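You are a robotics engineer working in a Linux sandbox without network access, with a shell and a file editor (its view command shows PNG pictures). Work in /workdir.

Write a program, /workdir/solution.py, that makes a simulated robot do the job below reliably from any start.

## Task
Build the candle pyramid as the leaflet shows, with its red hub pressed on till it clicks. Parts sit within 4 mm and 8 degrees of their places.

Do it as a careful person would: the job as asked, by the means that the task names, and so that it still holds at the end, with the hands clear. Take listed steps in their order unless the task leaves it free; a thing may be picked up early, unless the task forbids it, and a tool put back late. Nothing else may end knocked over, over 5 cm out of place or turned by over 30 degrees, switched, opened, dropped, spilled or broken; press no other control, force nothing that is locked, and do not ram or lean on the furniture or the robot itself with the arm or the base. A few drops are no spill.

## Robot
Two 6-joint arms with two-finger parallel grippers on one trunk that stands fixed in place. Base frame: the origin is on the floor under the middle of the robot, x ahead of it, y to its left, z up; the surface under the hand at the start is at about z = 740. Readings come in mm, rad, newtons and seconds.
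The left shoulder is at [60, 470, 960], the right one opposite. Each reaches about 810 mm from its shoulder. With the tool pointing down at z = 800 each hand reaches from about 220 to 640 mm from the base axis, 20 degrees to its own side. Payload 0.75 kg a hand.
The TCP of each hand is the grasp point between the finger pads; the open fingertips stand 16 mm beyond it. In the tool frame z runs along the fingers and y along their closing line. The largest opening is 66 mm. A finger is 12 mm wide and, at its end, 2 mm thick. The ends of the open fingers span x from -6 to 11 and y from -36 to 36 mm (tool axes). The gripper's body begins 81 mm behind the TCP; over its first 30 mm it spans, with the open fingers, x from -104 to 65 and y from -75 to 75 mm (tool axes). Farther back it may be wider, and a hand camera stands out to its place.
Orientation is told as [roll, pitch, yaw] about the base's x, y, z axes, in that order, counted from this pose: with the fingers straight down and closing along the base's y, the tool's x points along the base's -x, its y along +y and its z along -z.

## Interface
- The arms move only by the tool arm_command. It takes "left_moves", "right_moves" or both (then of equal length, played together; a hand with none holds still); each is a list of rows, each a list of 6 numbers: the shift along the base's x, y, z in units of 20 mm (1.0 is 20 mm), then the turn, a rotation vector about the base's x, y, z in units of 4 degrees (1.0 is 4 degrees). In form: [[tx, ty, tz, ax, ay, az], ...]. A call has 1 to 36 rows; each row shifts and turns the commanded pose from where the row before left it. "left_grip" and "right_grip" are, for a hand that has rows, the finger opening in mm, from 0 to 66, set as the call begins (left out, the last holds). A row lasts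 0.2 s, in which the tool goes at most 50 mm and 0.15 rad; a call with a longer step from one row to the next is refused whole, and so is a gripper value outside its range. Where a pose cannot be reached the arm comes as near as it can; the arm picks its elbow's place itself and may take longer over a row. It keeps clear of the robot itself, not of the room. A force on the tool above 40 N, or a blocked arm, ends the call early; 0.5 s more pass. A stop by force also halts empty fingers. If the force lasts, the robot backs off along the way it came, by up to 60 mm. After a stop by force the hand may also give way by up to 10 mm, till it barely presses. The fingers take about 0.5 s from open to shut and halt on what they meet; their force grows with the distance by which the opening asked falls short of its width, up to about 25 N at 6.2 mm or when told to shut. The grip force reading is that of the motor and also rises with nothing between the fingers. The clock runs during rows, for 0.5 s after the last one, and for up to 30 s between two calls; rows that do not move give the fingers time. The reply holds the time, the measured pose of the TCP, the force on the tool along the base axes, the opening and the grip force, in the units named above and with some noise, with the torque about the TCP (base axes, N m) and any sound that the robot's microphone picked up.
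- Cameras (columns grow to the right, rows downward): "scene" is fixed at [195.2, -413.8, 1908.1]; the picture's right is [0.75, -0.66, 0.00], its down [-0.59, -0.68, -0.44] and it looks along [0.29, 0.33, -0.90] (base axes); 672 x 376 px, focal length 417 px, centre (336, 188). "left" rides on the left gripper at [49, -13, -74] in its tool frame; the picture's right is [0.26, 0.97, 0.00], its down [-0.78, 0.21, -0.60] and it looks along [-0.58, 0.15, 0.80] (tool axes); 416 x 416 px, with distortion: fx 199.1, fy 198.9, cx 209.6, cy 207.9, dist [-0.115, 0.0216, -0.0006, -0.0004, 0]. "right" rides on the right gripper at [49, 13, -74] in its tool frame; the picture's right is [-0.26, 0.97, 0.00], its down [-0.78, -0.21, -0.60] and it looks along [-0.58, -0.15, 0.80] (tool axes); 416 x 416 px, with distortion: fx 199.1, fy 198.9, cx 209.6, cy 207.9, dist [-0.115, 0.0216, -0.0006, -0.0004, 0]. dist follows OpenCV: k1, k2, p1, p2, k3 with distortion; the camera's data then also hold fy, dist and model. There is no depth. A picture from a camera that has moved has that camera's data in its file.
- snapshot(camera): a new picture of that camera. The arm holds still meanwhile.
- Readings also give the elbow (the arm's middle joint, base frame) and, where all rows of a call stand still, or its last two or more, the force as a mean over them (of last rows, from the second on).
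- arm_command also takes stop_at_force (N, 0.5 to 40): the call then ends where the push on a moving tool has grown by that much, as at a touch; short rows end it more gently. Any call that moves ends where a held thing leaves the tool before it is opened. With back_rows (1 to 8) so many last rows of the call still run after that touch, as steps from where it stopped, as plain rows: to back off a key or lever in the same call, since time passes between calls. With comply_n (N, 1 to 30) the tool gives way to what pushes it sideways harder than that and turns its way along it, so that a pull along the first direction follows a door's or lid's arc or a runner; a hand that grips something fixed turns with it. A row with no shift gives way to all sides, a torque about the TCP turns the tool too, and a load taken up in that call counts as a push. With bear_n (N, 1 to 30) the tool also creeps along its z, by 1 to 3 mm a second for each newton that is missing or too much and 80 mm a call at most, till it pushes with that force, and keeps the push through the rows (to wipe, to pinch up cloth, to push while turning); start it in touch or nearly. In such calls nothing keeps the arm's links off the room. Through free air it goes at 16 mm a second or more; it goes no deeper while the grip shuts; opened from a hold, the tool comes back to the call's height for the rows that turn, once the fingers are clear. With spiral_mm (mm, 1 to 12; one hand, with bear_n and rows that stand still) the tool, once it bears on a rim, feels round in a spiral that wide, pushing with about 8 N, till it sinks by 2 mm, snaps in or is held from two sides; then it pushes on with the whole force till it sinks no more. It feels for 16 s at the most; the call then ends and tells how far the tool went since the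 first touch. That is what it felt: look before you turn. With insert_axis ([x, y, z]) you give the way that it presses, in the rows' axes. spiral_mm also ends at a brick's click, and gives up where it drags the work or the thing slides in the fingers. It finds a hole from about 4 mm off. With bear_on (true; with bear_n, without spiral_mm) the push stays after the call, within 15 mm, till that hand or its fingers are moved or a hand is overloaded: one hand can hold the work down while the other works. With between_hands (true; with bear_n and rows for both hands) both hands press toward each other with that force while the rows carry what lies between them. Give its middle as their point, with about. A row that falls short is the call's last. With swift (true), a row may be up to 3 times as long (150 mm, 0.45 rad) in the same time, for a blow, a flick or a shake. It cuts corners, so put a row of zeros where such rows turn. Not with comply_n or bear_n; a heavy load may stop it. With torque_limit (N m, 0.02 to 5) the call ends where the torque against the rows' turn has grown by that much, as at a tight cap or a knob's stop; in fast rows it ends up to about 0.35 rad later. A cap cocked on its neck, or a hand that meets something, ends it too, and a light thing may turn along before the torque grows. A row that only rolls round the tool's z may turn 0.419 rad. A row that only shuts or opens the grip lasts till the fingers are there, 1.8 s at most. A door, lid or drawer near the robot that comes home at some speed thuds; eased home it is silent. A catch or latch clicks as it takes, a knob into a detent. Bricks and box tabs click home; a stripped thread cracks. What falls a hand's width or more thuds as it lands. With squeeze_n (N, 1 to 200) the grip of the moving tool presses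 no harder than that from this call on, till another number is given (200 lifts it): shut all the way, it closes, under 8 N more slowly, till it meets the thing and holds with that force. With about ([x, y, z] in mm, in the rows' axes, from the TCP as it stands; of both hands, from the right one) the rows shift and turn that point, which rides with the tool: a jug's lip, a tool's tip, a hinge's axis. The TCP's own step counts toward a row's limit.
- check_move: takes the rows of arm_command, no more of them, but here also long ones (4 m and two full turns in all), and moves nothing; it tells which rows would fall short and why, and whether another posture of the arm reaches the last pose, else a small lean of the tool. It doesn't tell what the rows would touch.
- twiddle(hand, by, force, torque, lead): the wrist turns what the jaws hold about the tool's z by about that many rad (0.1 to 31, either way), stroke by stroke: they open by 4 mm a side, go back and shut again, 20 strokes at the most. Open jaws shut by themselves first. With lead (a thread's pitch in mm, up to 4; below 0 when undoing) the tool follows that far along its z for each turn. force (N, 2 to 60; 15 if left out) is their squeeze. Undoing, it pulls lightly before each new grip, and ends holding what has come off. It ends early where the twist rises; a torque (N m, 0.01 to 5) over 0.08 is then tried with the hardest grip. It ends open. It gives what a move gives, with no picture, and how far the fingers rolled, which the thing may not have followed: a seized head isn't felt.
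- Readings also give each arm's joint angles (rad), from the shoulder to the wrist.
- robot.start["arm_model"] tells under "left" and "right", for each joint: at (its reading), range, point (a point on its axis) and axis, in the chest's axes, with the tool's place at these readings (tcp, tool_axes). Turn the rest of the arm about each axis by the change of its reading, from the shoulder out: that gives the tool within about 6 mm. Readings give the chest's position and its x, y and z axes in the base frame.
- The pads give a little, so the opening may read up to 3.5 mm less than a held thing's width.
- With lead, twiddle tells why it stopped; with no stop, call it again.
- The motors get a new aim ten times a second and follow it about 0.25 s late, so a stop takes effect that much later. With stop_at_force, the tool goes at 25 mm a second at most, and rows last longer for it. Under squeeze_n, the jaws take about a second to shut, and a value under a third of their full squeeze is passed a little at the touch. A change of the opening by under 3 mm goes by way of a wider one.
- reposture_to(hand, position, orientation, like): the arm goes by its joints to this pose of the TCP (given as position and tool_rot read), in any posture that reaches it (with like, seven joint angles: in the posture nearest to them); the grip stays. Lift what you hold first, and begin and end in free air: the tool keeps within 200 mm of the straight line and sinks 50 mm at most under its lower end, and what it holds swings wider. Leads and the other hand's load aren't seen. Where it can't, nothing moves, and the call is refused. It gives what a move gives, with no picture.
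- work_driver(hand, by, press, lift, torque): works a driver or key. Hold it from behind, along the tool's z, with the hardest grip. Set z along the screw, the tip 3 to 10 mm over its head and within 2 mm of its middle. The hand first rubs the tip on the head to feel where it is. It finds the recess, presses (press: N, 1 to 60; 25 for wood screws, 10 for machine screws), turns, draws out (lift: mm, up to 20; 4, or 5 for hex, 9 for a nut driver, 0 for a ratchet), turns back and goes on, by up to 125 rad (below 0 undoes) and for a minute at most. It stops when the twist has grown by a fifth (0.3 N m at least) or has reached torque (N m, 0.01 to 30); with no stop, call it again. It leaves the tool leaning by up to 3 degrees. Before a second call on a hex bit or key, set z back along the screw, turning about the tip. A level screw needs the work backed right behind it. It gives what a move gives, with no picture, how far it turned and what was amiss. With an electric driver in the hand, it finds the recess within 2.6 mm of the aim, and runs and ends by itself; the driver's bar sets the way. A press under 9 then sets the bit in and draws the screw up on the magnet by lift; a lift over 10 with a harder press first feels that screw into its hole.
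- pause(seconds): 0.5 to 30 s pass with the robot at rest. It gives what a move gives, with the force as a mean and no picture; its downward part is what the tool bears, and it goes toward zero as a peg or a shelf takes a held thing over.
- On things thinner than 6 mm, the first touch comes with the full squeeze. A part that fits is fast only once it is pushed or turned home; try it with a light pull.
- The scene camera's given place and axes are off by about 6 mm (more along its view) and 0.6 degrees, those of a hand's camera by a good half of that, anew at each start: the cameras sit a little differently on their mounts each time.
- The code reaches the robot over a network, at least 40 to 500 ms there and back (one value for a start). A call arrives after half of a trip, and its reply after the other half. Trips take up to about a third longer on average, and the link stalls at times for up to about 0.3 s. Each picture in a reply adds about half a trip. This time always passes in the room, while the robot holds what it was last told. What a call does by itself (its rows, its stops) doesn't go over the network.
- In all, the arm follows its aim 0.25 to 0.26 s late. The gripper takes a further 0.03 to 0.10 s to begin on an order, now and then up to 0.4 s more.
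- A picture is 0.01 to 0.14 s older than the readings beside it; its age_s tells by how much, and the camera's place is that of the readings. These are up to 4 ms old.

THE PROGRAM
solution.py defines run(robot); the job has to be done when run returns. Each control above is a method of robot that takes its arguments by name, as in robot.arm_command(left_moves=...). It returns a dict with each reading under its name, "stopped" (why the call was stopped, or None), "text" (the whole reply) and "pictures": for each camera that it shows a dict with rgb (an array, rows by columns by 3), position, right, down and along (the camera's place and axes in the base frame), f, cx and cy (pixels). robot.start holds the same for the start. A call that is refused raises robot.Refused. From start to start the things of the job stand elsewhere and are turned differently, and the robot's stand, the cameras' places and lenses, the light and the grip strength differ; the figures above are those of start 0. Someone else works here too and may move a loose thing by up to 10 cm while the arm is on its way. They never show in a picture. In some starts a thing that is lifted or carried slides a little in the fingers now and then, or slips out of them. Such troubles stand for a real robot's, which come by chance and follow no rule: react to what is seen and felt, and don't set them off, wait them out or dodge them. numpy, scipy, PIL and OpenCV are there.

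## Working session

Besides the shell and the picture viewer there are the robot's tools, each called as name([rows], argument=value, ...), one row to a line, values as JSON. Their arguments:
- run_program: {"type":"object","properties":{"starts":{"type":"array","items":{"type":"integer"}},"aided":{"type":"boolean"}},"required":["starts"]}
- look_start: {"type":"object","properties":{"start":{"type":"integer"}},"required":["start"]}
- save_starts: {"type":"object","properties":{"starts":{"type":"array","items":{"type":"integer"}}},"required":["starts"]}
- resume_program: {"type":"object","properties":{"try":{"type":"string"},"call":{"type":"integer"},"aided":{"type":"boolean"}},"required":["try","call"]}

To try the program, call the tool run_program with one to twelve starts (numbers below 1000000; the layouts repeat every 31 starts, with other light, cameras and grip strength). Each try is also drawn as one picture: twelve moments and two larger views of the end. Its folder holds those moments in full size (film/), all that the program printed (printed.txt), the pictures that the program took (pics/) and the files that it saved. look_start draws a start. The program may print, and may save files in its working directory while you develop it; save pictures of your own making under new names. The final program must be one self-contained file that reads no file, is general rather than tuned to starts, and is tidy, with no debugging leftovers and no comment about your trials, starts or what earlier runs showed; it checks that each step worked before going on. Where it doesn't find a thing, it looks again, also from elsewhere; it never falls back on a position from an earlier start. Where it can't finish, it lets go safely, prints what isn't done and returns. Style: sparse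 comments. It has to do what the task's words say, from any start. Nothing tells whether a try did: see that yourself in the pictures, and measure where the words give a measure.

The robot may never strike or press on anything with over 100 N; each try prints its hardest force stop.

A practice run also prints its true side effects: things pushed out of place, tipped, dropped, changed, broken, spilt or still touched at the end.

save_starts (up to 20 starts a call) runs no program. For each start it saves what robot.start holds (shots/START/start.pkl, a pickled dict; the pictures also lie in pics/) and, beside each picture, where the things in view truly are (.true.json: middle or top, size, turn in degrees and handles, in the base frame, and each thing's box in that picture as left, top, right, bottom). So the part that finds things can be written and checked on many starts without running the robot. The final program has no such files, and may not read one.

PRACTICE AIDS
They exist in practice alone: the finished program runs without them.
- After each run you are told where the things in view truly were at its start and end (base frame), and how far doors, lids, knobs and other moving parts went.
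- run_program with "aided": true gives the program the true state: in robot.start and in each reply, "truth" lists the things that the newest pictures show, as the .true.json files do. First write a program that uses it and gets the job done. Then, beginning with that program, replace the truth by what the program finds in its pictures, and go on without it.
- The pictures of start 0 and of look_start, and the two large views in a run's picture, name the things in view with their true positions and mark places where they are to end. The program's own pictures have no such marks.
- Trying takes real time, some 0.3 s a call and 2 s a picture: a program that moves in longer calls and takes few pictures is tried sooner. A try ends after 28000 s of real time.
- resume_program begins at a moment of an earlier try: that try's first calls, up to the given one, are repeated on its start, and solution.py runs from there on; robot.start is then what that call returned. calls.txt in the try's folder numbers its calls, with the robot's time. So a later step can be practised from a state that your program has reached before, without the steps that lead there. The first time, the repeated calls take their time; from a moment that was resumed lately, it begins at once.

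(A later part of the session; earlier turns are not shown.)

```bash
cd /workdir && cat src/d_vision.py src/e_filter.py
```

```text
# ---------------------------------------------------------------- pictures

LEVELS = 40
# Clusters of each material: weight, then mean and spread of colour_features, with the table taken as white.
COLOURS = [
    (TABLE, 0.21, (0.04, -0.08, -0.53), (0.07, 0.07, 0.25)),
    (TABLE, 0.77, (0.00, 0.01, -0.04), (0.06, 0.06, 0.18)),
    (WOOD, 0.26, (1.23, -1.11, -1.19), (0.11, 0.19, 0.33)),
    (WOOD, 0.52, (1.05, -0.85, -0.57), (0.09, 0.12, 0.23)),
    (WOOD, 0.22, (0.73, -0.46, -0.23), (0.18, 0.18, 0.23)),
    (BRASS, 0.23, (1.64, -1.80, -1.86), (0.34, 0.46, 0.18)),
    (BRASS, 0.30, (1.13, -2.61, -1.52), (0.19, 0.42, 0.17)),
    (BRASS, 0.29, (0.81, -2.05, -1.01), (0.12, 0.42, 0.23)),
    (BRASS, 0.18, (0.42, -1.11, -0.23), (0.18, 0.40, 0.30)),
    (CREAM, 0.07, (0.56, -0.99, -0.99), (0.13, 0.22, 0.47)),
    (CREAM, 0.17, (0.38, -0.74, -0.19), (0.07, 0.10, 0.21)),
    (CREAM, 0.22, (0.25, -0.57, 0.09), (0.06, 0.10, 0.14)),
    (CREAM, 0.45, (0.14, -0.37, 0.30), (0.07, 0.11, 0.14)),
    (CREAM, 0.10, (0.02, -0.24, 0.41), (0.10, 0.13, 0.12)),
    (RED, 0.48, (3.42, -0.49, -1.60), (0.28, 0.20, 0.25)),
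    (RED, 0.21, (2.91, -0.80, -1.32), (0.50, 0.40, 0.27)),
    (RED, 0.22, (2.58, -0.20, -0.70), (0.33, 0.10, 0.23)),
    (RED, 0.09, (0.85, -0.19, -0.04), (0.47, 0.29, 0.29)),
    (GREEN, 0.12, (-0.31, -0.39, -2.52), (0.21, 0.25, 0.17)),
    (GREEN, 0.20, (-1.24, -1.39, -1.90), (0.35, 0.27, 0.26)),
    (GREEN, 0.29, (-1.53, -1.30, -1.13), (0.13, 0.11, 0.22)),
    (GREEN, 0.22, (-1.20, -1.01, -0.88), (0.14, 0.13, 0.26)),
    (GREEN, 0.17, (-0.66, -0.54, -0.64), (0.25, 0.21, 0.44)),
    (RACK, 0.75, (0.87, -0.76, -1.18), (0.14, 0.18, 0.37)),
    (RACK, 0.25, (0.54, -0.35, -0.62), (0.15, 0.15, 0.30)),
    (BLACK, 0.55, (0.19, -0.19, -1.99), (0.11, 0.13, 0.32)),
    (BLACK, 0.45, (0.07, -0.01, -1.69), (0.09, 0.11, 0.57)),
    (PALE, 1.00, (0.00, 0.10, 0.45), (0.06, 0.06, 0.15)),
]


def colour_features(balanced):
    r, g, b = np.moveaxis(np.log(balanced + 0.06), -1, 0)
    return np.stack([2 * (r - g), 2 * (b - g), (r + g + b) / 3], -1)


def material_table():
    """How likely each material is for each white-balanced colour."""
    axis = ((np.arange(LEVELS) + 0.5) / LEVELS) ** 2 * 2.8
    x = colour_features(np.stack(np.meshgrid(axis, axis, axis, indexing="ij"), -1).reshape(-1, 3))
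    table = np.zeros((len(x), ANY), np.float32)
    for material, weight, mean, spread in COLOURS:
        table[:, material] += weight * (1 + (((x - mean) / spread) ** 2).sum(1) / 6) ** -4.5 / np.prod(spread)
    table /= table.sum(1, keepdims=True)
    table[:, DARK] = table[:, BLACK]
    return table


class Picture:
    materials = material_table()

    def __init__(self, name, data):
        self.name = name
        self.rgb = np.asarray(data["rgb"])[..., :3].astype(np.float32)
        self.size = np.array(self.rgb.shape[1::-1])
        self.f = vec(data["f"], data.get("fy", data["f"]))
        self.c = vec(data["cx"], data["cy"]) + PIXEL_ORIGIN
        self.dist = np.array(data.get("dist", [0] * 5), float)
        u, _, vt = np.linalg.svd(np.array([data["right"], data["down"], data["along"]], float).T)
        self.told = self.pose = Pose(data["position"], u @ vt)
        self.white = vec(130, 130, 130)

    def pixels(self, flat):
        """From points of the ideal image plane to pixels."""
        k1, k2, p1, p2, k3 = self.dist
        x, y = flat[..., 0], flat[..., 1]
        r2 = x * x + y * y
        gain = 1 + r2 * (k1 + r2 * (k2 + r2 * k3))
        return np.stack([x * gain + 2 * p1 * x * y + p2 * (r2 + 2 * x * x),
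                         y * gain + 2 * p2 * x * y + p1 * (r2 + 2 * y * y)], -1) * self.f + self.c

    def project(self, points):
        local = self.pose.local(points)
        return self.pixels(np.clip(local[..., :2] / np.maximum(local[..., 2:], 1), -3, 3))

    def inside(self, uv, margin=3):
        return ((uv > margin) & (uv < self.size - 1 - margin)).all(-1)

    def rays_flat(self, flat):
        d = np.concatenate([flat, np.ones((len(flat), 1))], 1)
        return d / norm(d, axis=1, keepdims=True) @ self.pose.R.T

    def rays(self, uv):
        uv = np.asarray(uv, float).reshape(-1, 2)
        flat = (uv - self.c) / self.f
        for _ in range(12 if self.dist.any() else 0):
            flat = flat + (uv - self.pixels(flat)) / self.f
        return self.rays_flat(flat)

    def on_plane(self, uv, z):
        d = self.rays(uv)
        return self.pose.p + d * ((z - self.pose.p[2]) / np.minimum(d[:, 2:], -1e-3))

    def sample(self, uv):
        uv = uv.astype(np.float32)
        return cv2.remap(self.rgb, uv[..., 0], uv[..., 1], cv2.INTER_CUBIC, borderMode=cv2.BORDER_REPLICATE)

    def table_colour(self):
        grid = np.stack(np.meshgrid(np.arange(240, 680, 12), np.arange(-580, 580, 12), [TABLE_Z]), -1).reshape(-1, 3)
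        uv = self.project(grid)
        u, v = uv[self.inside(uv)].astype(int).T
        rgb = self.rgb[v, u]
        grey = rgb[(rgb.min(1) > 0.68 * rgb.max(1)) & (rgb[:, 1] > 60) & (rgb[:, 1] < 215)]
        if len(grey) < 150:
            return None
        return np.median(grey / grey[:, 1:2], 0) * np.percentile(grey[:, 1], 65)

    def classify(self, rgb):
        """Index into the table of materials."""
        k = (np.sqrt(np.maximum(rgb, 0) / (2.8 * self.white).astype(np.float32)) * LEVELS).astype(int)
        k = np.minimum(k, LEVELS - 1)
        return (k[..., 0] * LEVELS + k[..., 1]) * LEVELS + k[..., 2]

    def codes(self):
        return self.classify(self.rgb)

    def chance(self, material):
        return Picture.materials[:, material][self.codes]

    def lookup(self, image, points, outside=0.0):
        """Values of an image of this size where the points appear."""
        uv = self.project(points).astype(np.float32).reshape(-1, points.shape[-2], 2)
        return np.concatenate([cv2.remap(image, part, None, cv2.INTER_LINEAR, borderValue=outside)
                               for part in np.split(uv, range(30000, len(uv), 30000))]).reshape(points.shape[:-1])

    def coarse_rays(self):
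        """Rays in the camera's axes, for every third pixel."""
        return self.rays(np.stack(np.meshgrid(*[np.arange(1, n, 3) for n in self.size]), -1)) @ self.pose.R

    def owners(self, scene):
        """For every third pixel, the index of the solid that it shows, or -1."""
        return cast(scene, self.pose.p, self.coarse_rays @ self.pose.R.T)[1].reshape((self.size[1] + 1) // 3, -1)


class Outline:
    """The visible borders between materials on one solid of a scene, as the picture should show them."""

    def __init__(self, pic, scene, index, spacing=3.0):
        shape, pose = scene[index]
        eye = pose.local(pic.pose.p)
        step = [spacing * max(norm(piece.centre - eye), 60) / pic.f[0] for piece in shape.pieces]
        edges = [piece.edges(eye, s) for piece, s in zip(shape.pieces, step)]
        points, tangents = (np.concatenate(part) for part in zip(*edges))
        to_camera = pic.pose.inv() * pose
        local, along = to_camera(points), tangents @ to_camera.R.T
        flat = local[:, :2] / np.maximum(local[:, 2:], 1)
        keep = (local[:, 2] > 15) & pic.inside(pic.pixels(flat), 5)
        points, local, along, flat = points[keep], local[keep], along[keep], flat[keep]
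        along = along[:, :2] - flat * along[:, 2:]
        normals = along[:, ::-1] * (1, -1) / (norm(along, axis=1, keepdims=True) + 1e-12)
        probes = flat + normals * vec(-1.3, -0.25, 0.25, 1.3)[:, None, None] / pic.f[0]
        depth, owner, material = (a.reshape(4, -1) for a in cast(scene, pic.pose.p, pic.rays_flat(probes.reshape(-1, 2))))
        distance = norm(local, axis=1)
        own = (owner[1:3] == index) & (np.abs(depth[1:3] - distance) < 4 + 0.02 * distance)
        flip = own[1] & (~own[0] | (material[1] == DARK))
        normals[flip] *= -1
        material[:, flip], owner[:, flip], depth[:, flip] = material[::-1, flip], owner[::-1, flip], depth[::-1, flip]
        plain = (material[2] == material[3]) & (material[0] != material[2]) & ((material[0] == material[1]) | (owner[0] != index))
        in_front = (depth[2] > distance - 4 - 0.02 * distance) & (material[2] != BLACK) & (material[0] != BLACK)
        keep = own.any(0) & np.where(material[1] == BLACK, (owner[2] < 0) & (owner[3] < 0), (material[1] != material[2]) & plain & in_front)
        self.points, self.flat, self.normals = points[keep], flat[keep], normals[keep]
        self.inner, self.outer = material[1, keep], material[2, keep]
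        self.offsets, self.strength = np.zeros((2, 2, len(self.points)))

    def search(self, pic, reach):
        """Looks along each normal for such a border; keeps the two best places."""
        n = len(self.points)
        if not n:
            return
        reach = int(np.ceil(2 * reach))
        t = np.arange(-reach - 6, reach + 7) / 2
        side = self.normals[:, ::-1] * (1, -1) / pic.f[0]
        line = self.flat[:, None] + self.normals[:, None] * t[:, None] / pic.f[0]
        rgb = (pic.sample(pic.pixels(line + 0.6 * side[:, None])) + pic.sample(pic.pixels(line - 0.6 * side[:, None]))) / 2
        codes = pic.classify(rgb)
        inner = Picture.materials[codes, self.inner[:, None]]
        known = (self.outer != ANY)[:, None]
        outer = np.where(known, Picture.materials[codes, np.minimum(self.outer, ANY - 1)[:, None]], 1 - inner)
        m = 2 * reach + 1
        before = np.maximum(inner[:, 2:2 + m], inner[:, 4:4 + m])
        after = np.maximum(outer[:, 8:8 + m], outer[:, 10:10 + m])
        leaves = 1 - np.minimum(inner[:, 8:8 + m], inner[:, 10:10 + m])
        light = rgb.mean(2) + 8
        darker = np.clip(3 - 3 * np.minimum(light[:, 8:8 + m], light[:, 10:10 + m]) / light[:, 3:3 + m], 0, 1)
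        hole = self.outer == DARK
        self.unlit = (light[:, reach + 2:reach + 11].max(1) < 0.36 * pic.white.mean()) & (self.inner != BLACK)
        after[hole] = leaves[hole] = darker[hole]
        colour = rgb / pic.white.astype(np.float32)
        colour = colour - 0.6 * colour.mean(2, keepdims=True)
        slope = norm(colour[:, 2:] - colour[:, :-2], axis=2)
        low, mid, high = slope[:, 4:4 + m], slope[:, 5:5 + m], slope[:, 6:6 + m]
        score = np.minimum(mid / 0.06, 1) * np.sqrt(before * (0.7 * after + 0.3 * leaves)) * (mid >= low) * (mid > high)
        score = score * (0.75 + 0.25 * mid / (mid.max(1, keepdims=True) + 1e-6))
        rows = np.arange(n)
        for k in range(2):
            best = score.argmax(1)
            a, b, c = low[rows, best], mid[rows, best], high[rows, best]
            self.offsets[k] = t[best + 6] + np.clip(0.25 * (c - a) / np.maximum(2 * b - a - c, 1e-6), -0.3, 0.3)
            self.strength[k] = score[rows, best]
            score[rows, best] = 0
        self.strength[self.strength < 0.25] = 0

    def misfit(self, camera, pose, f, scale):
        """Residuals in pixels, their weights, and their slopes for a twist of the solid about its origin."""
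        arms = self.points @ pose.R.T
        local = camera.local(arms + pose.p)
        z = np.maximum(local[:, 2:], 5)
        flat = local[:, :2] / z
        both = ((flat - self.flat) * self.normals).sum(1) * f - self.offsets
        fit = self.strength / (1 + (both / scale) ** 2) ** 2
        pick = fit[1] > fit[0]
        g = np.concatenate([self.normals, -(self.normals * flat).sum(1, keepdims=True)], 1) * f / z @ camera.R.T
        return np.where(pick, both[1], both[0]), fit.max(0), np.concatenate([g, np.cross(arms, g)], 1)

    def slide(self, pic, reach):
        """Coarse search: the shift in the picture at which the outline best encloses its colours."""
        reach = int(reach)
        pad, side = reach + 8, 2 * reach + 1
        score = np.zeros((side, side), np.float32)
        plain = np.flatnonzero(self.inner != DARK)
        plain = plain[::1 + len(plain) // 120]
        for material in set(self.inner[plain]):
            chance = np.pad(cv2.GaussianBlur(pic.chance(material), (0, 0), 1.2), pad, mode="edge")
            some = plain[self.inner[plain] == material]
            for way in (-1, 1):
                for u, v in pic.pixels(self.flat[some] + way * 2.2 * self.normals[some] / pic.f[0]).round().astype(int) + 8:
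                    score -= way * chance[v:v + side, u:u + side]
        steps = np.arange(-reach, reach + 1)
        score = score / max(len(plain), 1) - 0.12 * (steps ** 2 + steps[:, None] ** 2) / reach ** 2
        shift = steps[list(np.unravel_index(score.argmax(), score.shape)[::-1])]
        uv = pic.pixels(self.flat)
        moved = pic.rays(uv + shift) @ pic.pose.R
        self.offsets = np.tile(((moved[:, :2] / moved[:, 2:] - self.flat) * self.normals).sum(1) * pic.f[0], (2, 1))
        self.strength = np.ones_like(self.offsets)


class Fit:
    """One solid of a scene fitted to a picture; `spread` is the covariance of its pose relative to the camera."""

    def __init__(self, pic, scene, index, spread):
        scene = list(scene)
        shape, start = scene[index]
        self.pose, self.count, self.support = start, 0, 0.0
        outline = Outline(pic, scene, index)
        if len(outline.points) < 8:
            return
        slopes = outline.misfit(pic.pose, start, pic.f[0], 1)[2]
        self.doubt = doubt = np.sqrt(((slopes @ spread) * slopes).sum(1).mean())
        stages = [None, 7, 4, 2] if doubt > 2.5 else [6, 3, 2] if doubt > 1.2 else [3, 2]
        prior, drawn = np.linalg.inv(spread), start
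        for reach in stages:
            if norm(self.pose(shape.corners[::5]) - drawn(shape.corners[::5]), axis=1).max() > 0.8:
                scene[index], drawn = (shape, self.pose), self.pose
                outline = Outline(pic, scene, index)
                if len(outline.points) < 8:
                    return
            if reach:
                outline.search(pic, reach)
            else:
                outline.slide(pic, min(4.5 * doubt, 70))
            for k in range(4 if reach else 2):
                r, w, slopes = outline.misfit(pic.pose, self.pose, pic.f[0], max(0.8, reach / (1.2 + k)) if reach else 200)
                w = w * (4 / max(1, reach - 2) if reach else 0.05)
                # Blur and lighting widen or narrow a whole outline a little; that offset is left free.
                common, total = slopes.T @ w, w.sum() + 30
                self.weight = slopes.T * w @ slopes - np.outer(common, common) / total
                self.pull = common * (w @ r) / total - slopes.T @ (w * r)
                step = np.linalg.solve(self.weight + prior, self.pull - prior @ start.twist_to(self.pose))
                self.pose, self.pull = self.pose.moved(step), self.pull - self.weight @ step
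        borne_out = (w > 0) & (np.abs(r) < 1)
        self.outline, self.count = outline, int((borne_out | ~outline.unlit).sum())
        self.support = borne_out.sum() / max(self.count, 0.6 * len(r))

    @property
    def evidence(self):
        """How much the picture speaks for (above 0) or against the solid being here."""
        return (self.support - 0.62) * np.clip((self.count - 10) / 30, 0, 1)


# ---------------------------------------------------------------- what is known

def variances(mm, degrees):
    return np.diag(np.concatenate([np.broadcast_to(mm, 3), np.broadcast_to(degrees, 3) * DEG]) ** 2)


class Filter:
    """The joint covariance of all nodes."""

    def __init__(self):
        self.nodes, self.cov = [], np.zeros((0, 0))

    def add(self, node, cov):
        n = len(self.cov)
        self.cov = np.pad(self.cov, (0, len(cov)))
        self.cov[n:, n:] = cov
        self.nodes.append(node)
        return slice(n, len(self.cov))

    def relative(self, camera, node):
        return node.slopes() - lever(node.pose.p - camera.pose.p) @ camera.slopes()

    def spread(self, camera, node):
        slopes = self.relative(camera, node)
        return slopes @ self.cov @ slopes.T

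    def update(self, camera, node, fit):
        seen_from, done = camera.pose, np.zeros(len(self.cov))
        ray = fit.pose(node.shape.centre) - seen_from.p
        floor = variances(0.1 + 0.0005 * norm(ray), 0.1)
        floor[:3, :3] += np.outer(ray, ray) * 0.003 ** 2
        to_origin = lever(fit.pose.p - seen_from.p - ray)
        soften = np.linalg.inv(np.eye(6) + fit.weight @ to_origin @ floor @ to_origin.T)
        weight, pull = soften @ fit.weight, soften @ fit.pull
        for _ in range(3):
            back = seen_from * camera.pose.inv()
            slopes = in_axes(back.R) @ self.relative(camera, node)
            gap = (back * node.pose).twist_to(fit.pose) + slopes @ done
            gain = self.cov @ slopes.T @ np.linalg.inv(np.eye(6) + weight @ slopes @ self.cov @ slopes.T)
            change = gain @ (weight @ gap + pull) - done
            done += change
            for other in self.nodes:
                other.correct(change[other.index])
            if np.abs(slopes[3:] @ change).max() < 0.003:
                break
        self.cov -= gain @ weight @ slopes @ self.cov
        self.cov = (self.cov + self.cov.T) / 2


class Node:
    """Something whose pose relative to its parent is estimated."""

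    def __init__(self, known, local, cov, parent=None):
        self.known, self.local, self.parent = known, local, parent
        self.index = known.add(self, cov)

    @property
    def pose(self):
        return self.parent.pose * self.local if self.parent else self.local

    def own_slopes(self):
        return np.eye(6)

    def slopes(self):
        if self.parent:
            R = self.parent.pose.R
            slopes = lever(R @ self.local.p) @ self.parent.slopes()
        else:
            R, slopes = np.eye(3), np.zeros((6, len(self.known.cov)))
        slopes[:, self.index] += in_axes(R) @ self.own_slopes()
        return slopes

    def correct(self, change):
        self.local = self.local.moved(change)

    def loosen(self, cov):
        self.known.cov[self.index, self.index] += cov

    def put(self, parent, local, cov):
        self.parent, self.local = parent, local
        self.known.cov[self.index], self.known.cov[:, self.index] = 0, 0
        self.loosen(cov)


# ---------------------------------------------------------------- the arms

JOINT_LOW = vec(-3.0, -1.75, 0.45, -2.95, 0.25, -2.95)
JOINT_HIGH = vec(3.0, 1.17, 3.0, 2.95, 2.12, 2.95)
UPPER_ARM, FOREARM, HAND = vec(59.55, 0, 300), 300.0, 199.8
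DOWN = np.diag([-1.0, 1, -1])
MOUNTS = {"left": Pose((48.85, -13.1, -73.3), rot(vec(-31.13, -23.98, 72.5) * DEG)),
          "right": Pose((48.2, 12.6, -74.1), rot(vec(-25.68, -33.38, 100.85) * DEG))}


def tool_axes(azimuth, tilt, roll=0.0):
    """The tool leaning from straight down toward an azimuth; with no roll its camera is on the lower side."""
    return rot_z(azimuth) @ rot_y(-np.asarray(tilt)) @ rot_z(roll) @ DOWN


class Arm(Node):
    """The tool's true pose: the read joint angles plus offsets, on a stand of its own, plus a small drift."""
    DRIFT = variances(0.8, 0.15)

    def __init__(self, known, name, reading):
        self.name, self.sign = name, -1 if name == "left" else 1
        self.shoulder = vec(60, -470 * self.sign, 960)
        self.offsets, self.drift = np.zeros(6), np.zeros(6)
        self.q = self.joints_in(reading)
        cov = np.diag(np.concatenate([(vec(1, 1.2, 1.2, 2.5, 2.5, 2.5) * DEG) ** 2, np.diag(self.DRIFT)]))
        super().__init__(known, None, cov, Node(known, Pose(self.shoulder), variances(5, 0.35)))
        self.camera = Node(known, MOUNTS[name], variances(3, 0.35), self)
        self.held = None
        self.ready = self.inverse(Pose((330, -500 * self.sign, 1080), tool_axes(0.0, 0.2)))
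        # The command leads each joint by its sag, and by its friction in the direction of travel.
        self.sag, self.friction = vec(0, -0.004, -0.015, 0, 0, 0), vec(0.005, 0.014, 0.008, 0.002, 0.003, 0.002)
        self.lead_cov = np.tile(np.diag([0.008, 0.002]) ** 2, (3, 1, 1))
        self.aim, self.way = self.q + self.sag, np.zeros(6)
        self.command = Pose(self.read_pose(self.aim).p, DOWN)
        self.read(reading)

    def links(self, q):
        """Joint frames, elbow, wrist and tool, from the shoulder."""
        q = np.moveaxis(q, -1, 0)
        frames = [rot_z(self.sign * q[0])]
        for axis, angle in ((1, q[1]), (1, q[2]), (2, self.sign * q[3]), (1, q[4]), (2, self.sign * q[5])):
            frames.append(frames[-1] @ spin(axis, angle))
        elbow = frames[1] @ UPPER_ARM
        wrist = elbow + frames[2][..., 2] * FOREARM
        return frames, elbow, wrist, Pose(wrist + frames[5][..., 2] * HAND, frames[5])

    def read_pose(self, q):
        return self.links(q)[3].shifted(self.shoulder)

    def inverse(self, pose):
        x, y, z = np.moveaxis(pose.p - pose.R[..., 2] * HAND - self.shoulder, -1, 0)
        r, upper, kink = np.hypot(x, y), norm(UPPER_ARM), np.arctan2(UPPER_ARM[0], UPPER_ARM[2])
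        bend = np.arccos(np.clip((r * r + z * z - upper ** 2 - FOREARM ** 2) / (2 * upper * FOREARM), -1, 1))
        swing = np.arctan2(y, x)
        lean = np.arctan2(r, z) - np.arctan2(FOREARM * np.sin(bend), upper + FOREARM * np.cos(bend)) - kink
        M = (rot_z(swing) @ rot_y(lean + bend + kink)).swapaxes(-1, -2) @ pose.R
        return np.stack([self.sign * swing, lean, bend + kink, self.sign * np.arctan2(M[..., 1, 2], M[..., 0, 2]),
                         np.arccos(np.clip(M[..., 2, 2], -1, 1)), self.sign * np.arctan2(M[..., 2, 1], -M[..., 2, 0])], -1)

    def solve(self, pose):
        """The joint readings at which the tool truly has this pose."""
        return self.inverse((self.parent.pose.inv() * pose).moved(-self.drift).shifted(self.shoulder)) - self.offsets

    def pose_at(self, q):
        return self.parent.pose * self.links(q + self.offsets)[3].moved(self.drift)

    def joints_in(self, reading):
        return np.delete(reading[self.name + "_joint angles"], 2)

    def read(self, reading):
        q = self.joints_in(reading)
        keep = np.exp(-norm(q - self.q) - 0.05 * (q != self.q).any())
        rows, cov = slice(self.index.start + 6, self.index.stop), self.known.cov
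        cov[rows] *= keep
        cov[:, rows] *= keep
        cov[rows, rows] += (1.003 - keep ** 2) * self.DRIFT
        self.q, self.drift = q, self.drift * keep
        self.width, self.force = reading[self.name + "_width"], np.array(reading[self.name + "_wrist_force"])
        self.correct(np.zeros(12))

    def correct(self, change):
        self.offsets, self.drift = self.offsets + change[:6], self.drift + change[6:]
        self.local = self.links(self.q + self.offsets)[3].moved(self.drift)

    def own_slopes(self):
        frames, elbow, wrist, tool = self.links(self.q + self.offsets)
        axes = np.array([R[:, k] * (self.sign if k == 2 else 1) for R, k in zip(frames, (2, 1, 1, 2, 1, 2))])
        pivots = np.array([0 * elbow, 0 * elbow, elbow, wrist, wrist, wrist])
        return np.hstack([np.hstack([np.cross(axes, tool.p - pivots), axes]).T, np.eye(6)])

    @property
    def shape(self):
        return fingers(self.width)

    def solids(self, viewer):
        """What this arm, its fingers aside, hides from a camera."""
        frames, elbow, _, _ = self.links(self.q + self.offsets)
        solids = [(hand_body(self.width), self.pose)]
        if viewer != self.name:
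            solids += [(CAMERA_BODY, self.pose), (UPPER_LINK, self.parent.pose * Pose(R=frames[1])),
                       (LOWER_LINK, self.parent.pose * Pose(elbow, frames[2]))]
        return solids

    def balls(self, q, width, load=None):
        """Centres and radii of balls that cover the arm, the hand and its load (shape, pose in the tool)."""
        _, elbow, wrist, tool = self.links(q + self.offsets)
        hand = hand_balls(width)
        if load:
            skin = load[1](load[0].skin)
            hand = np.vstack([hand, np.hstack([skin, np.ones((len(skin), 1))])])
        upper, fore = np.linspace(0.7, 1, 3)[:, None], np.linspace(0.15, 1, 7)[:, None]
        centres = np.concatenate([elbow[:, None] * upper, elbow[:, None] + (wrist - elbow)[:, None] * fore, tool(hand[:, :3])], 1)
        return self.parent.pose(centres), np.concatenate([[55] * 3, [44] * 7, hand[:, 3]])

    def settled(self):
        """Joint angles that give the read place of the tool, or of the part it holds, at the commanded wrist angles.

        The robot solves a command's position exactly but its orientation only roughly, so the readings of single
        joints say little about their lag.
        """
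        q = self.aim - self.sag - self.way * self.friction
        tip = self.held.local.p if self.held else np.zeros(3)
        slopes = lever(self.local.R @ tip)[:3] @ self.own_slopes()[:, :3]
        for _ in range(2):
            q[:3] += np.linalg.solve(slopes, self.read_pose(self.q)(tip) - self.read_pose(q)(tip))
        return q

    def rows(self, path):
        """Command rows that take the joints along a path of readings."""
        rows, at = [], self.settled()
        for q in path:
            way = np.sign(q - at) * (np.abs(q - at) > 0.0008)
            at = np.where(way != 0, q, at)
            self.aim = np.where(way != 0, q + self.sag + way * self.friction, self.aim)
            self.way = np.where(way != 0, way, self.way)
            twist = self.command.twist_to(self.read_pose(self.aim))
            count = int(max(norm(twist[:3]) / 48, norm(twist[3:]) / 0.145)) + 1
            rows += [twist / count / np.repeat([20, 4 * DEG], 3)] * count
            self.command = self.command.moved(twist)
        return rows

    def learn_lead(self, before):
        """After a free move: corrects the large joints' sag and friction by where they came to rest."""
        now = self.settled()
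        travel = norm((now - before)[1:5])
        for j, cov in enumerate(self.lead_cov):
            cov += np.diag([0.0008 ** 2 + (0.012 * travel) ** 2, 0.0002 ** 2 + (0.002 * travel) ** 2])
            beyond = self.aim[j] - now[j] - self.sag[j]
            moved = (now[j] - before[j]) * self.way[j] > 0.003
            if moved or abs(beyond) > self.friction[j]:
                slope = vec(1, self.way[j] if moved else np.sign(beyond))
                gain = cov @ slope / (slope @ cov @ slope + 0.0015 ** 2)
                change = gain * (beyond - slope[1] * self.friction[j])
                self.sag[j], self.friction[j] = self.sag[j] + change[0], np.clip(self.friction[j] + change[1], 0.001, 0.025)
                cov -= np.outer(gain, slope @ cov)
```

```bash
cd /workdir && cat src/f_detect.py src/g_world.py
```

```text
# ---------------------------------------------------------------- finding things

TABLE_AREA = vec(170, -780), vec(830, 660)


class Rest:
    """One way in which a kind of thing rests on the table, with a template to look for it."""

    def __init__(self, kind, shape, material, key, turn=None, lift=0.0, period=360, play=(0.3, 0.3), rare=False):
        self.kind, self.shape, self.material, self.period = kind, shape, material, period * DEG
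        self.rare, self.on_table = rare, lift == 0
        R = np.eye(3) if turn is None else turn
        key = R @ vec(*key)
        self.pose = Pose((-key[0], -key[1], lift - (shape.corners @ R[2]).min()), R)
        self.cov = variances((7, 7, play[0]), (play[1], play[1], 10))
        self.height = TABLE_Z + self.pose.p[2] + key[2]
        self.top = TABLE_Z + self.pose(shape.corners)[:, 2].max()

    @functools.cache
    def template(self, slant):
        """Outline points, outward normals and materials, as seen from +x at this angle from above."""
        R = tool_axes(np.pi, slant)
        centre = self.pose(self.shape.centre)
        view = Picture("", dict(rgb=np.zeros((600, 600, 3)), f=1000, cx=300, cy=300, position=centre - 1000 * R[:, 2],
                                right=R[:, 0], down=R[:, 1], along=R[:, 2]))
        outline = Outline(view, [(self.shape, self.pose)], 0)
        rim = np.flatnonzero(outline.outer == ANY)
        rim = rim[np.linspace(0, len(rim) - 1, 32).astype(int)]
        return self.pose(outline.points[rim]), outline.normals[rim] @ R[:, :2].T, outline.inner[rim]

    def match(self, pic, maps, spots, yaws, slant):
        """The best of these placings as rows (x, y, yaw, score)."""
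        points, normals, materials = self.template(slant)
        probe = np.clip(self.shape.radius / 18, 4, 9)
        for stride, keep in ((4, 2500), (1, 400)):
            poses, score = Pose(spots, rot_z(yaws)), 0
            for m in set(materials[::stride]):
                some = np.flatnonzero(materials[::stride] == m) * stride
                inner, outer = (pic.lookup(maps(m), poses(points[some] + way * probe * normals[some]), 0.3) for way in (-1, 1))
                score = score + (inner - outer).sum(1) * stride / len(points)
            best = np.argsort(-score)[:keep]
            spots, yaws, score = spots[best], yaws[best], score[best]
        return np.column_stack([spots[:, :2], yaws, score])

    def candidates(self, pic, maps, count):
        """The likeliest poses, given a map of each material."""
        v, u = np.nonzero(maps(self.material) > 0.5)
        spots = pic.on_plane(np.stack([u, v], 1), self.height)
        spots = spots[((spots[:, :2] > TABLE_AREA[0]) & (spots[:, :2] < TABLE_AREA[1])).all(1)]
        spots = spots[norm(spots - pic.pose.p, axis=1) < pic.f[0] * (2 + self.shape.radius / 80 + 2 * (pic.name == "scene"))]
        grain = 3.5 + self.shape.radius / 40
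        spots = spots[np.unique((spots[:, 0] // grain) * 1000 + spots[:, 1] // grain, return_index=True)[1]] * (1, 1, 0) + EZ * TABLE_Z
        if not len(spots):
            return []
        if self.period:
            yaws = np.arange(-self.period / 2, self.period / 2, min(12 * DEG, 9 / self.shape.radius))
            rows = self.match(pic, maps, np.repeat(spots, len(yaws), 0), np.tile(yaws, len(spots)), 0.0)
        else:
            x, y, z = (pic.pose.p - spots).T
            slants = np.minimum(np.arctan2(np.hypot(x, y), z - self.shape.centre[2]) // 0.3, 3) * 0.3 + 0.15
            rows = np.vstack([self.match(pic, maps, spots[slants == s], np.arctan2(y, x)[slants == s], s) for s in set(slants)])
        found = []
        while len(found) < count and rows[:, 3].max() > 0.28:
            x, y, yaw, score = rows[rows[:, 3].argmax()]
            found.append((score, self, Pose((x, y, TABLE_Z), rot_z(yaw)) * self.pose))
            alike = np.abs(wrap(rows[:, 2] - yaw, self.period or 1e-9)) < 0.7
            rows[alike & (norm(rows[:, :2] - (x, y), axis=1) < min(0.4 * self.shape.radius + 6, 25)), 3] = 0
        return found

    def phased(self, pic, pose):
        """Turns a round part about its axis until its holes and cups lie where the picture lacks its own colour."""
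        if self.kind not in ("base", "turntable", "hub"):
            return pose
        marks = [piece.centre + 0.6 * (piece.corners() - piece.centre) for piece in self.shape.pieces if norm(piece.centre[:2]) > 10]
        turned = pose * Pose(R=rot_z(np.arange(0, 120, 3) * DEG))
        own = pic.chance(self.material) * np.minimum(pic.rgb.mean(2) / pic.white.mean(), 1).astype(np.float32)
        return turned[pic.lookup(own, turned(np.concatenate(marks)), 0.5).sum(1).argmin()]


RESTS = [
    Rest("base", BASE, WOOD, (0, 45, 20), period=0),
    Rest("leaflet", LEAFLET, PALE, (10, 0, 18), period=30, play=(1, 0.5)),
    Rest("yoke", YOKE, GREEN, (0, 10, 10), period=120),
    Rest("hub", HUB, RED, (0, 0, 28), period=0),
    Rest("turntable", TURNTABLE, CREAM, (15, 0, 37), period=0, play=(0.5, 1)),
    Rest("turntable", TURNTABLE, CREAM, (0, 20, 37), rot_y(25 * DEG), play=(3, 5)),
    *[Rest("rack", shape, RACK, (0, 12, shape.corners[:, 2].max()), play=(1, 0.3)) for shape in RACKS.values()],
    Rest("pillar", PILLAR, CREAM, (0, 0, 115), lift=14, period=0, play=(0.7, 1)),
    Rest("tree", TREE, GREEN, (0, 0, 30), period=0, play=(2.5, 0.7)),
    Rest("tree", TREE, GREEN, (0, 0, 30), rot_y(103 * DEG), play=(1.5, 4)),
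    Rest("candle", CANDLE, RED, (0, 0, 45), lift=4, period=0, play=(1.5, 1)),
    Rest("vane", VANE, CREAM, (80, 0, 4), rot_y(9 * DEG) @ rot_x(-35 * DEG), play=(1, 2)),
    Rest("vane", VANE, CREAM, (80, 0, 4), rot_y(2 * DEG), lift=7, play=(1, 2)),
    # After a fall: lying on the table, or propped on something.
    *[Rest(*thing, lift=lift, play=play, rare=True) for lift, play in ((0, (1, 3)), (13, (11, 10))) for thing in (
        ("turntable", TURNTABLE, CREAM, (0, 0, 37), rot_y(106.5 * DEG)),
        ("pillar", PILLAR, CREAM, (0, 0, 60), rot_y(90 * DEG)),
        ("candle", CANDLE, RED, (0, 0, 37), rot_y(90 * DEG)),
        ("hub", HUB, RED, (0, 0, 14), rot_y(90 * DEG)),
        ("vane", VANE, CREAM, (80, 0, 4), rot_x(30 * DEG)),
        ("vane", VANE, CREAM, (80, 0, 4), rot_x(-75 * DEG)),
        ("vane", VANE, CREAM, (80, 0, 4), rot_y(4 * DEG) @ rot_x(145 * DEG)))],
    *[Rest(*thing, lift=13, play=(11, 10), rare=True) for thing in (
        ("tree", TREE, GREEN, (0, 0, 30), rot_y(103 * DEG)),
        ("yoke", YOKE, GREEN, (0, 10, 10)),
        ("vane", VANE, CREAM, (80, 0, 4), rot_x(-30 * DEG)))],
    Rest("candle", CANDLE, RED, (0, 0, 45), period=0, rare=True),
    Rest("hub", HUB, RED, (0, 0, 28), lift=13, period=0, play=(11, 10), rare=True),
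]
COUNTS = dict(base=1, leaflet=1, yoke=1, hub=1, turntable=1, rack=3, pillar=3, tree=3, candle=3, vane=6)
LANDMARKS = ("base", "leaflet", "yoke", "hub", "turntable", "rack")


def detect(pic, scene, owners, rests, count, camera_cov):
    """Up to `count` fits of a kind of thing that the scene does not hold yet; `owners` is the scene's image."""
    @functools.cache
    def explained(material):
        alike = {BLACK, PALE, material, {WOOD: RACK, RACK: WOOD}.get(material)}
        return np.array([bool(shape.materials & alike) for shape, _ in scene] + [False])[owners]

    @functools.cache
    def maps(material):
        known = cv2.resize(explained(material).astype(np.float32), tuple(pic.size.tolist())) > 0.2
        return cv2.GaussianBlur(np.where(known, np.float32(0.3), pic.chance(material)), (0, 0), 0.7)

    tried = sorted((c for rest in rests for c in rest.candidates(pic, maps, count + 1)), key=lambda c: -c[0])
    fits = []
    for score, rest, pose in tried[:2 * count + 2]:
        if score > 0.6 * tried[0][0]:
            arm = lever(pose.p - pic.pose.p)
            spread = rest.cov + arm @ camera_cov @ arm.T * np.diag(vec(0, 0, 1, 1, 1, 0))
            fit = Fit(pic, scene + [(rest.shape, rest.phased(pic, pose))], len(scene), spread)
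            fit.rest, fit.start, fit.score = rest, pose, score
            fits.append(fit)
    found, taken = [], np.zeros(owners.shape, bool)
    for fit in sorted(fits, key=lambda fit: 0.1 * fit.rest.rare - fit.support - 0.3 * fit.score):
        if fit.evidence > 0.02 and len(found) < count:
            mask = pic.owners([(fit.rest.shape, fit.pose)]) == 0
            beside = np.array([shape is STAND for shape, _ in scene] + [True])[owners]
            around = (cv2.dilate(mask.astype(np.uint8), np.ones((5, 5))) > mask) & beside
            table = pic.chance(TABLE)[1::3, 1::3] * (owners < 0)
            on_table = fit.rest.kind != "rack" or (table[around].sum() > 0.6 * around.sum() and abs(fit.pose.p[1]) < 600)
            if on_table and (mask & ~taken & ~explained(fit.rest.material)).sum() > 0.6 * mask.sum():
                taken |= mask
                found.append(fit)
    return found


# ---------------------------------------------------------------- seeing

STEPS = ("turntable", "tree", "pillar", "yoke", "candle", "hub", "vane")
ROTOR = ("turntable", "tree", "hub", "vane")


class Body(Node):
    """A thing on the table, in a hand or on the pyramid.  Once lost it stays an obstacle until it is found again."""

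    def __init__(self, known, kind):
        super().__init__(known, Pose(), variances(1, 1))
        self.kind, self.shape, self.seat = kind, None, None
        self.trust, self.failures = -0.1, 0

    @property
    def lost(self):
        return self.trust < 0 or isinstance(self.parent, Body) and self.parent.lost

    @property
    def sure(self):
        return self.trust > 0.25 or self.parent is not None


class Eyes:
    """Keeps the filter in step with the robot's readings and pictures."""

    def __init__(self, robot):
        self.robot, self.known = robot, Filter()
        self.arms = {name: Arm(self.known, name, robot.start) for name in HANDS}
        told = Picture("scene", robot.start["pictures"]["scene"]).told
        turn = in_axes(told.R)
        self.cameras = {name: arm.camera for name, arm in self.arms.items()}
        self.cameras["scene"] = Node(self.known, told, turn @ variances((6, 6, 12), 0.6) @ turn.T)
        self.whites = {name: [] for name in self.cameras}
        self.bodies = [Body(self.known, kind) for kind, count in COUNTS.items() for _ in range(count)]
        self.base, self.rotor = self.of_kind("base", "turntable")
        self.thorough = False

    def of_kind(self, *kinds):
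        return [body for body in self.bodies if body.kind in kinds]

    def scene(self, viewer, first=None, without=()):
        """The solids that a camera may see, led by one node's."""
        nodes = [body for body in self.bodies if not body.lost and body not in without] + list(self.arms.values())
        nodes = [first] * bool(first) + [node for node in nodes if node is not first]
        return ([(node.shape, node.pose) for node in nodes] + [(STAND, Pose())]
                + [solid for arm in self.arms.values() for solid in arm.solids(viewer)])

    def develop(self, name, data):
        pic = Picture(name, data)
        pic.pose = self.cameras[name].pose
        white = pic.table_colour()
        if white is not None:
            self.whites[name].append(white)
        if self.whites[name]:
            pic.white = np.median(self.whites[name], 0)
        pic.fits = {}
        return pic

    def fit(self, pic, node, slack):
        return Fit(pic, self.scene(pic.name, node), 0, self.known.spread(self.cameras[pic.name], node) + slack)

    def retrace(self, pic, body, fit, gain):
        """Tries whether a body that fits poorly has slid in the fingers, turned with the rotor or been nudged."""
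        mover, tries, slack = body, [body.local], variances((6, 6, 2), (3, 3, 6))
        if isinstance(body.parent, Arm):
            tries += [body.local * Pose((0, 0, way * d)) for d in (4, 9, 15) for way in (-1, 1)]
            tries += [Pose(PAD, rot_y(way * a * DEG)) * Pose(-PAD) * body.local for a in (8, 18, 30) for way in (-1, 1)]
            slack = variances(1.5, 3)
        elif body.seat:
            mover, slack = self.rotor, variances(0.8, (1, 1, 3))
            tries = [mover.local * Pose(R=rot_z(way * a * DEG)) for a in (6, 13, 21, 30, 40) for way in (-1, 1)]
        start = best = mover.local
        first, bar = fit, max(fit.support + gain, 0.62)
        for mover.local in tries:
            other = self.fit(pic, body, slack)
            if other.support > bar and other.count > max(0.7 * first.count, 30):
                fit, best, bar = other, mover.local, other.support + 0.02
        mover.local = best
        if fit is not first:
            mover.loosen(slack + variances(0, (0, 0, 5)) * (mover is self.rotor))
            self.log("retraced", body.kind, start.twist_to(best), body.pose.twist_to(fit.pose), first.count, first.support, bar)  #DEV
        return fit

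    def measure(self, pic, node, slack=variances(0.7, 0.7), at_work=False):
        """Fits a body or a hand's fingers to the picture and, if the outline is borne out, learns from it."""
        camera = self.cameras[pic.name]
        fit = self.fit(pic, node, slack)
        if at_work and fit.count > 35:
            limit, gain = (0.68, 0.1) if node.seat and node.kind in ("turntable", "hub") else (0.48, 0.2)
            if fit.support < limit:
                fit = self.retrace(pic, node, fit, gain)
        pic.fits[node], fit.good, fit.bad = fit, fit.support > 0.52, fit.count > 25 and fit.support < 0.33
        if fit.good:
            spread = self.known.spread(camera, node)
            gap = node.pose.twist_to(fit.pose)
            fit.surprise = gap @ np.linalg.solve(np.eye(6) + fit.weight @ (spread + variances(0.3, 0.2)), fit.weight @ gap)
            if fit.surprise > 25 and isinstance(node, Body):
                node.loosen(variances(3, 3))
            self.known.update(camera, node, fit)
            pic.pose = camera.pose
        return fit

    def study(self, pic, bodies=None):
        """Measures the bodies in view, the large ones first, and notes those that are not where they were."""
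        if pic.name in self.arms and len(self.whites[pic.name]) < 6:
            self.measure(pic, self.arms[pic.name], variances(0.2, 0.05))
        ranked = []
        for body in self.bodies if bodies is None else bodies:
            if body.shape:
                local = pic.pose.local(body.pose(body.shape.centre))
                size = pic.f[0] * body.shape.radius / norm(local)
                if local[2] + body.shape.radius > 0.5 * norm(local) and size > 14:
                    ranked.append((body.lost, body.kind in ("leaflet", "rack"), -size, len(ranked), body))
        for *_, body in sorted(ranked):
            if COUNTS[body.kind] > 1 and np.trace(self.known.spread(self.cameras[pic.name], body)[:2, :2]) > 16 ** 2:
                continue
            fit = self.measure(pic, body, at_work=body.kind in ROTOR if body.seat else bodies is not None)
            if not body.parent and (pic.name in self.arms or not 0.25 < fit.support < 0.62):
                body.trust = np.clip(body.trust + fit.evidence, -0.1, 0.8)
            elif body.seat and body.parent in pic.fits and pic.fits[body.parent].good:
                body.trust = np.clip(body.trust + 0.3 * fit.good - 0.3 * fit.bad, -0.1, 0.8)

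    def lose(self, body):
        """Notes that a body is no longer where it was, but probably near."""
        if body.parent:
            body.put(None, Pose((*body.pose.p[:2], TABLE_Z), body.pose.R), variances(1, 1))
        body.trust, body.seat, self.thorough = -0.1, None, True
        self.log("lost", body.kind, body.pose.p.round())  #DEV

    def host(self, kind):
        return self.of_kind(PARTS[kind].host)[0]

    def free_seats(self, kind):
        return [seat for seat in PARTS[kind].seats if all(body.seat is not seat for body in self.bodies)]

    def check_seats(self, pic):
        """Looks whether a lost part has dropped into a seat."""
        for body in self.bodies:
            if body.shape and body.lost and not body.parent and body.kind in STEPS and (self.host(body.kind).seat or PARTS[body.kind].host == "base"):
                host, before = self.host(body.kind), body.local
                for seat in self.free_seats(body.kind):
                    body.put(host, seat, variances(1.5, 2))
                    if self.measure(pic, body).evidence > 0.08:
                        body.seat, body.trust = seat, 0.4
                        break
                else:
                    body.put(None, before, variances(1, 1))

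    def discover(self, pic, kinds=COUNTS):
        """Looks all over a picture for bodies that are lost, or that fit better than those not yet sure."""
        camera, drawn = self.cameras[pic.name], None
        self.check_seats(pic)
        for kind in kinds:
            unsure = [body for body in self.of_kind(kind) if not body.sure]
            if not unsure:
                continue
            poor = [body for body in unsure if body in pic.fits and pic.fits[body].count > 20 and pic.fits[body].support < 0.75]
            rests = [rest for rest in RESTS if rest.kind == kind and (self.thorough or not rest.rare)]
            slopes, seen_from = camera.slopes(), pic.pose
            scene = self.scene(pic.name, without=poor)
            if drawn != poor:
                owners, drawn = pic.owners(scene), poor
            for fit in detect(pic, scene, owners, rests, len(unsure), slopes @ self.known.cov @ slopes.T):
                pose = camera.pose * seen_from.inv() * fit.pose
                gaps = {body: norm(body.pose(body.shape.centre) - pose(fit.rest.shape.centre)) if body.shape else 150 for body in unsure}
                body = min(unsure, key=lambda body: body.trust + gaps[body] / 1e4 - 2 * (gaps[body] < 25))
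                if fit.evidence > body.trust or body in poor and fit.support > pic.fits[body].support + 0.1:
                    unsure.remove(body)
                    drawn = None
                    if body is self.base:
                        pose = min((pose * Pose(R=rot_z(k * 120 * DEG)) for k in range(3)), key=lambda pose: norm(pose.R - body.pose.R))
                    level_pose = Pose((*pose.p[:2], fit.start.p[2]), turn_onto(pose.R @ fit.start.R[2], EZ) @ pose.R)
                    body.put(None, level_pose, fit.rest.cov + variances((60, 60, 0), (0, 0, 20)))
                    body.shape, body.trust = fit.rest.shape, fit.evidence
                    fit.pose, fit.good = pose, True
                    self.known.update(camera, body, fit)
                    pic.pose, pic.fits[body] = camera.pose, fit
```

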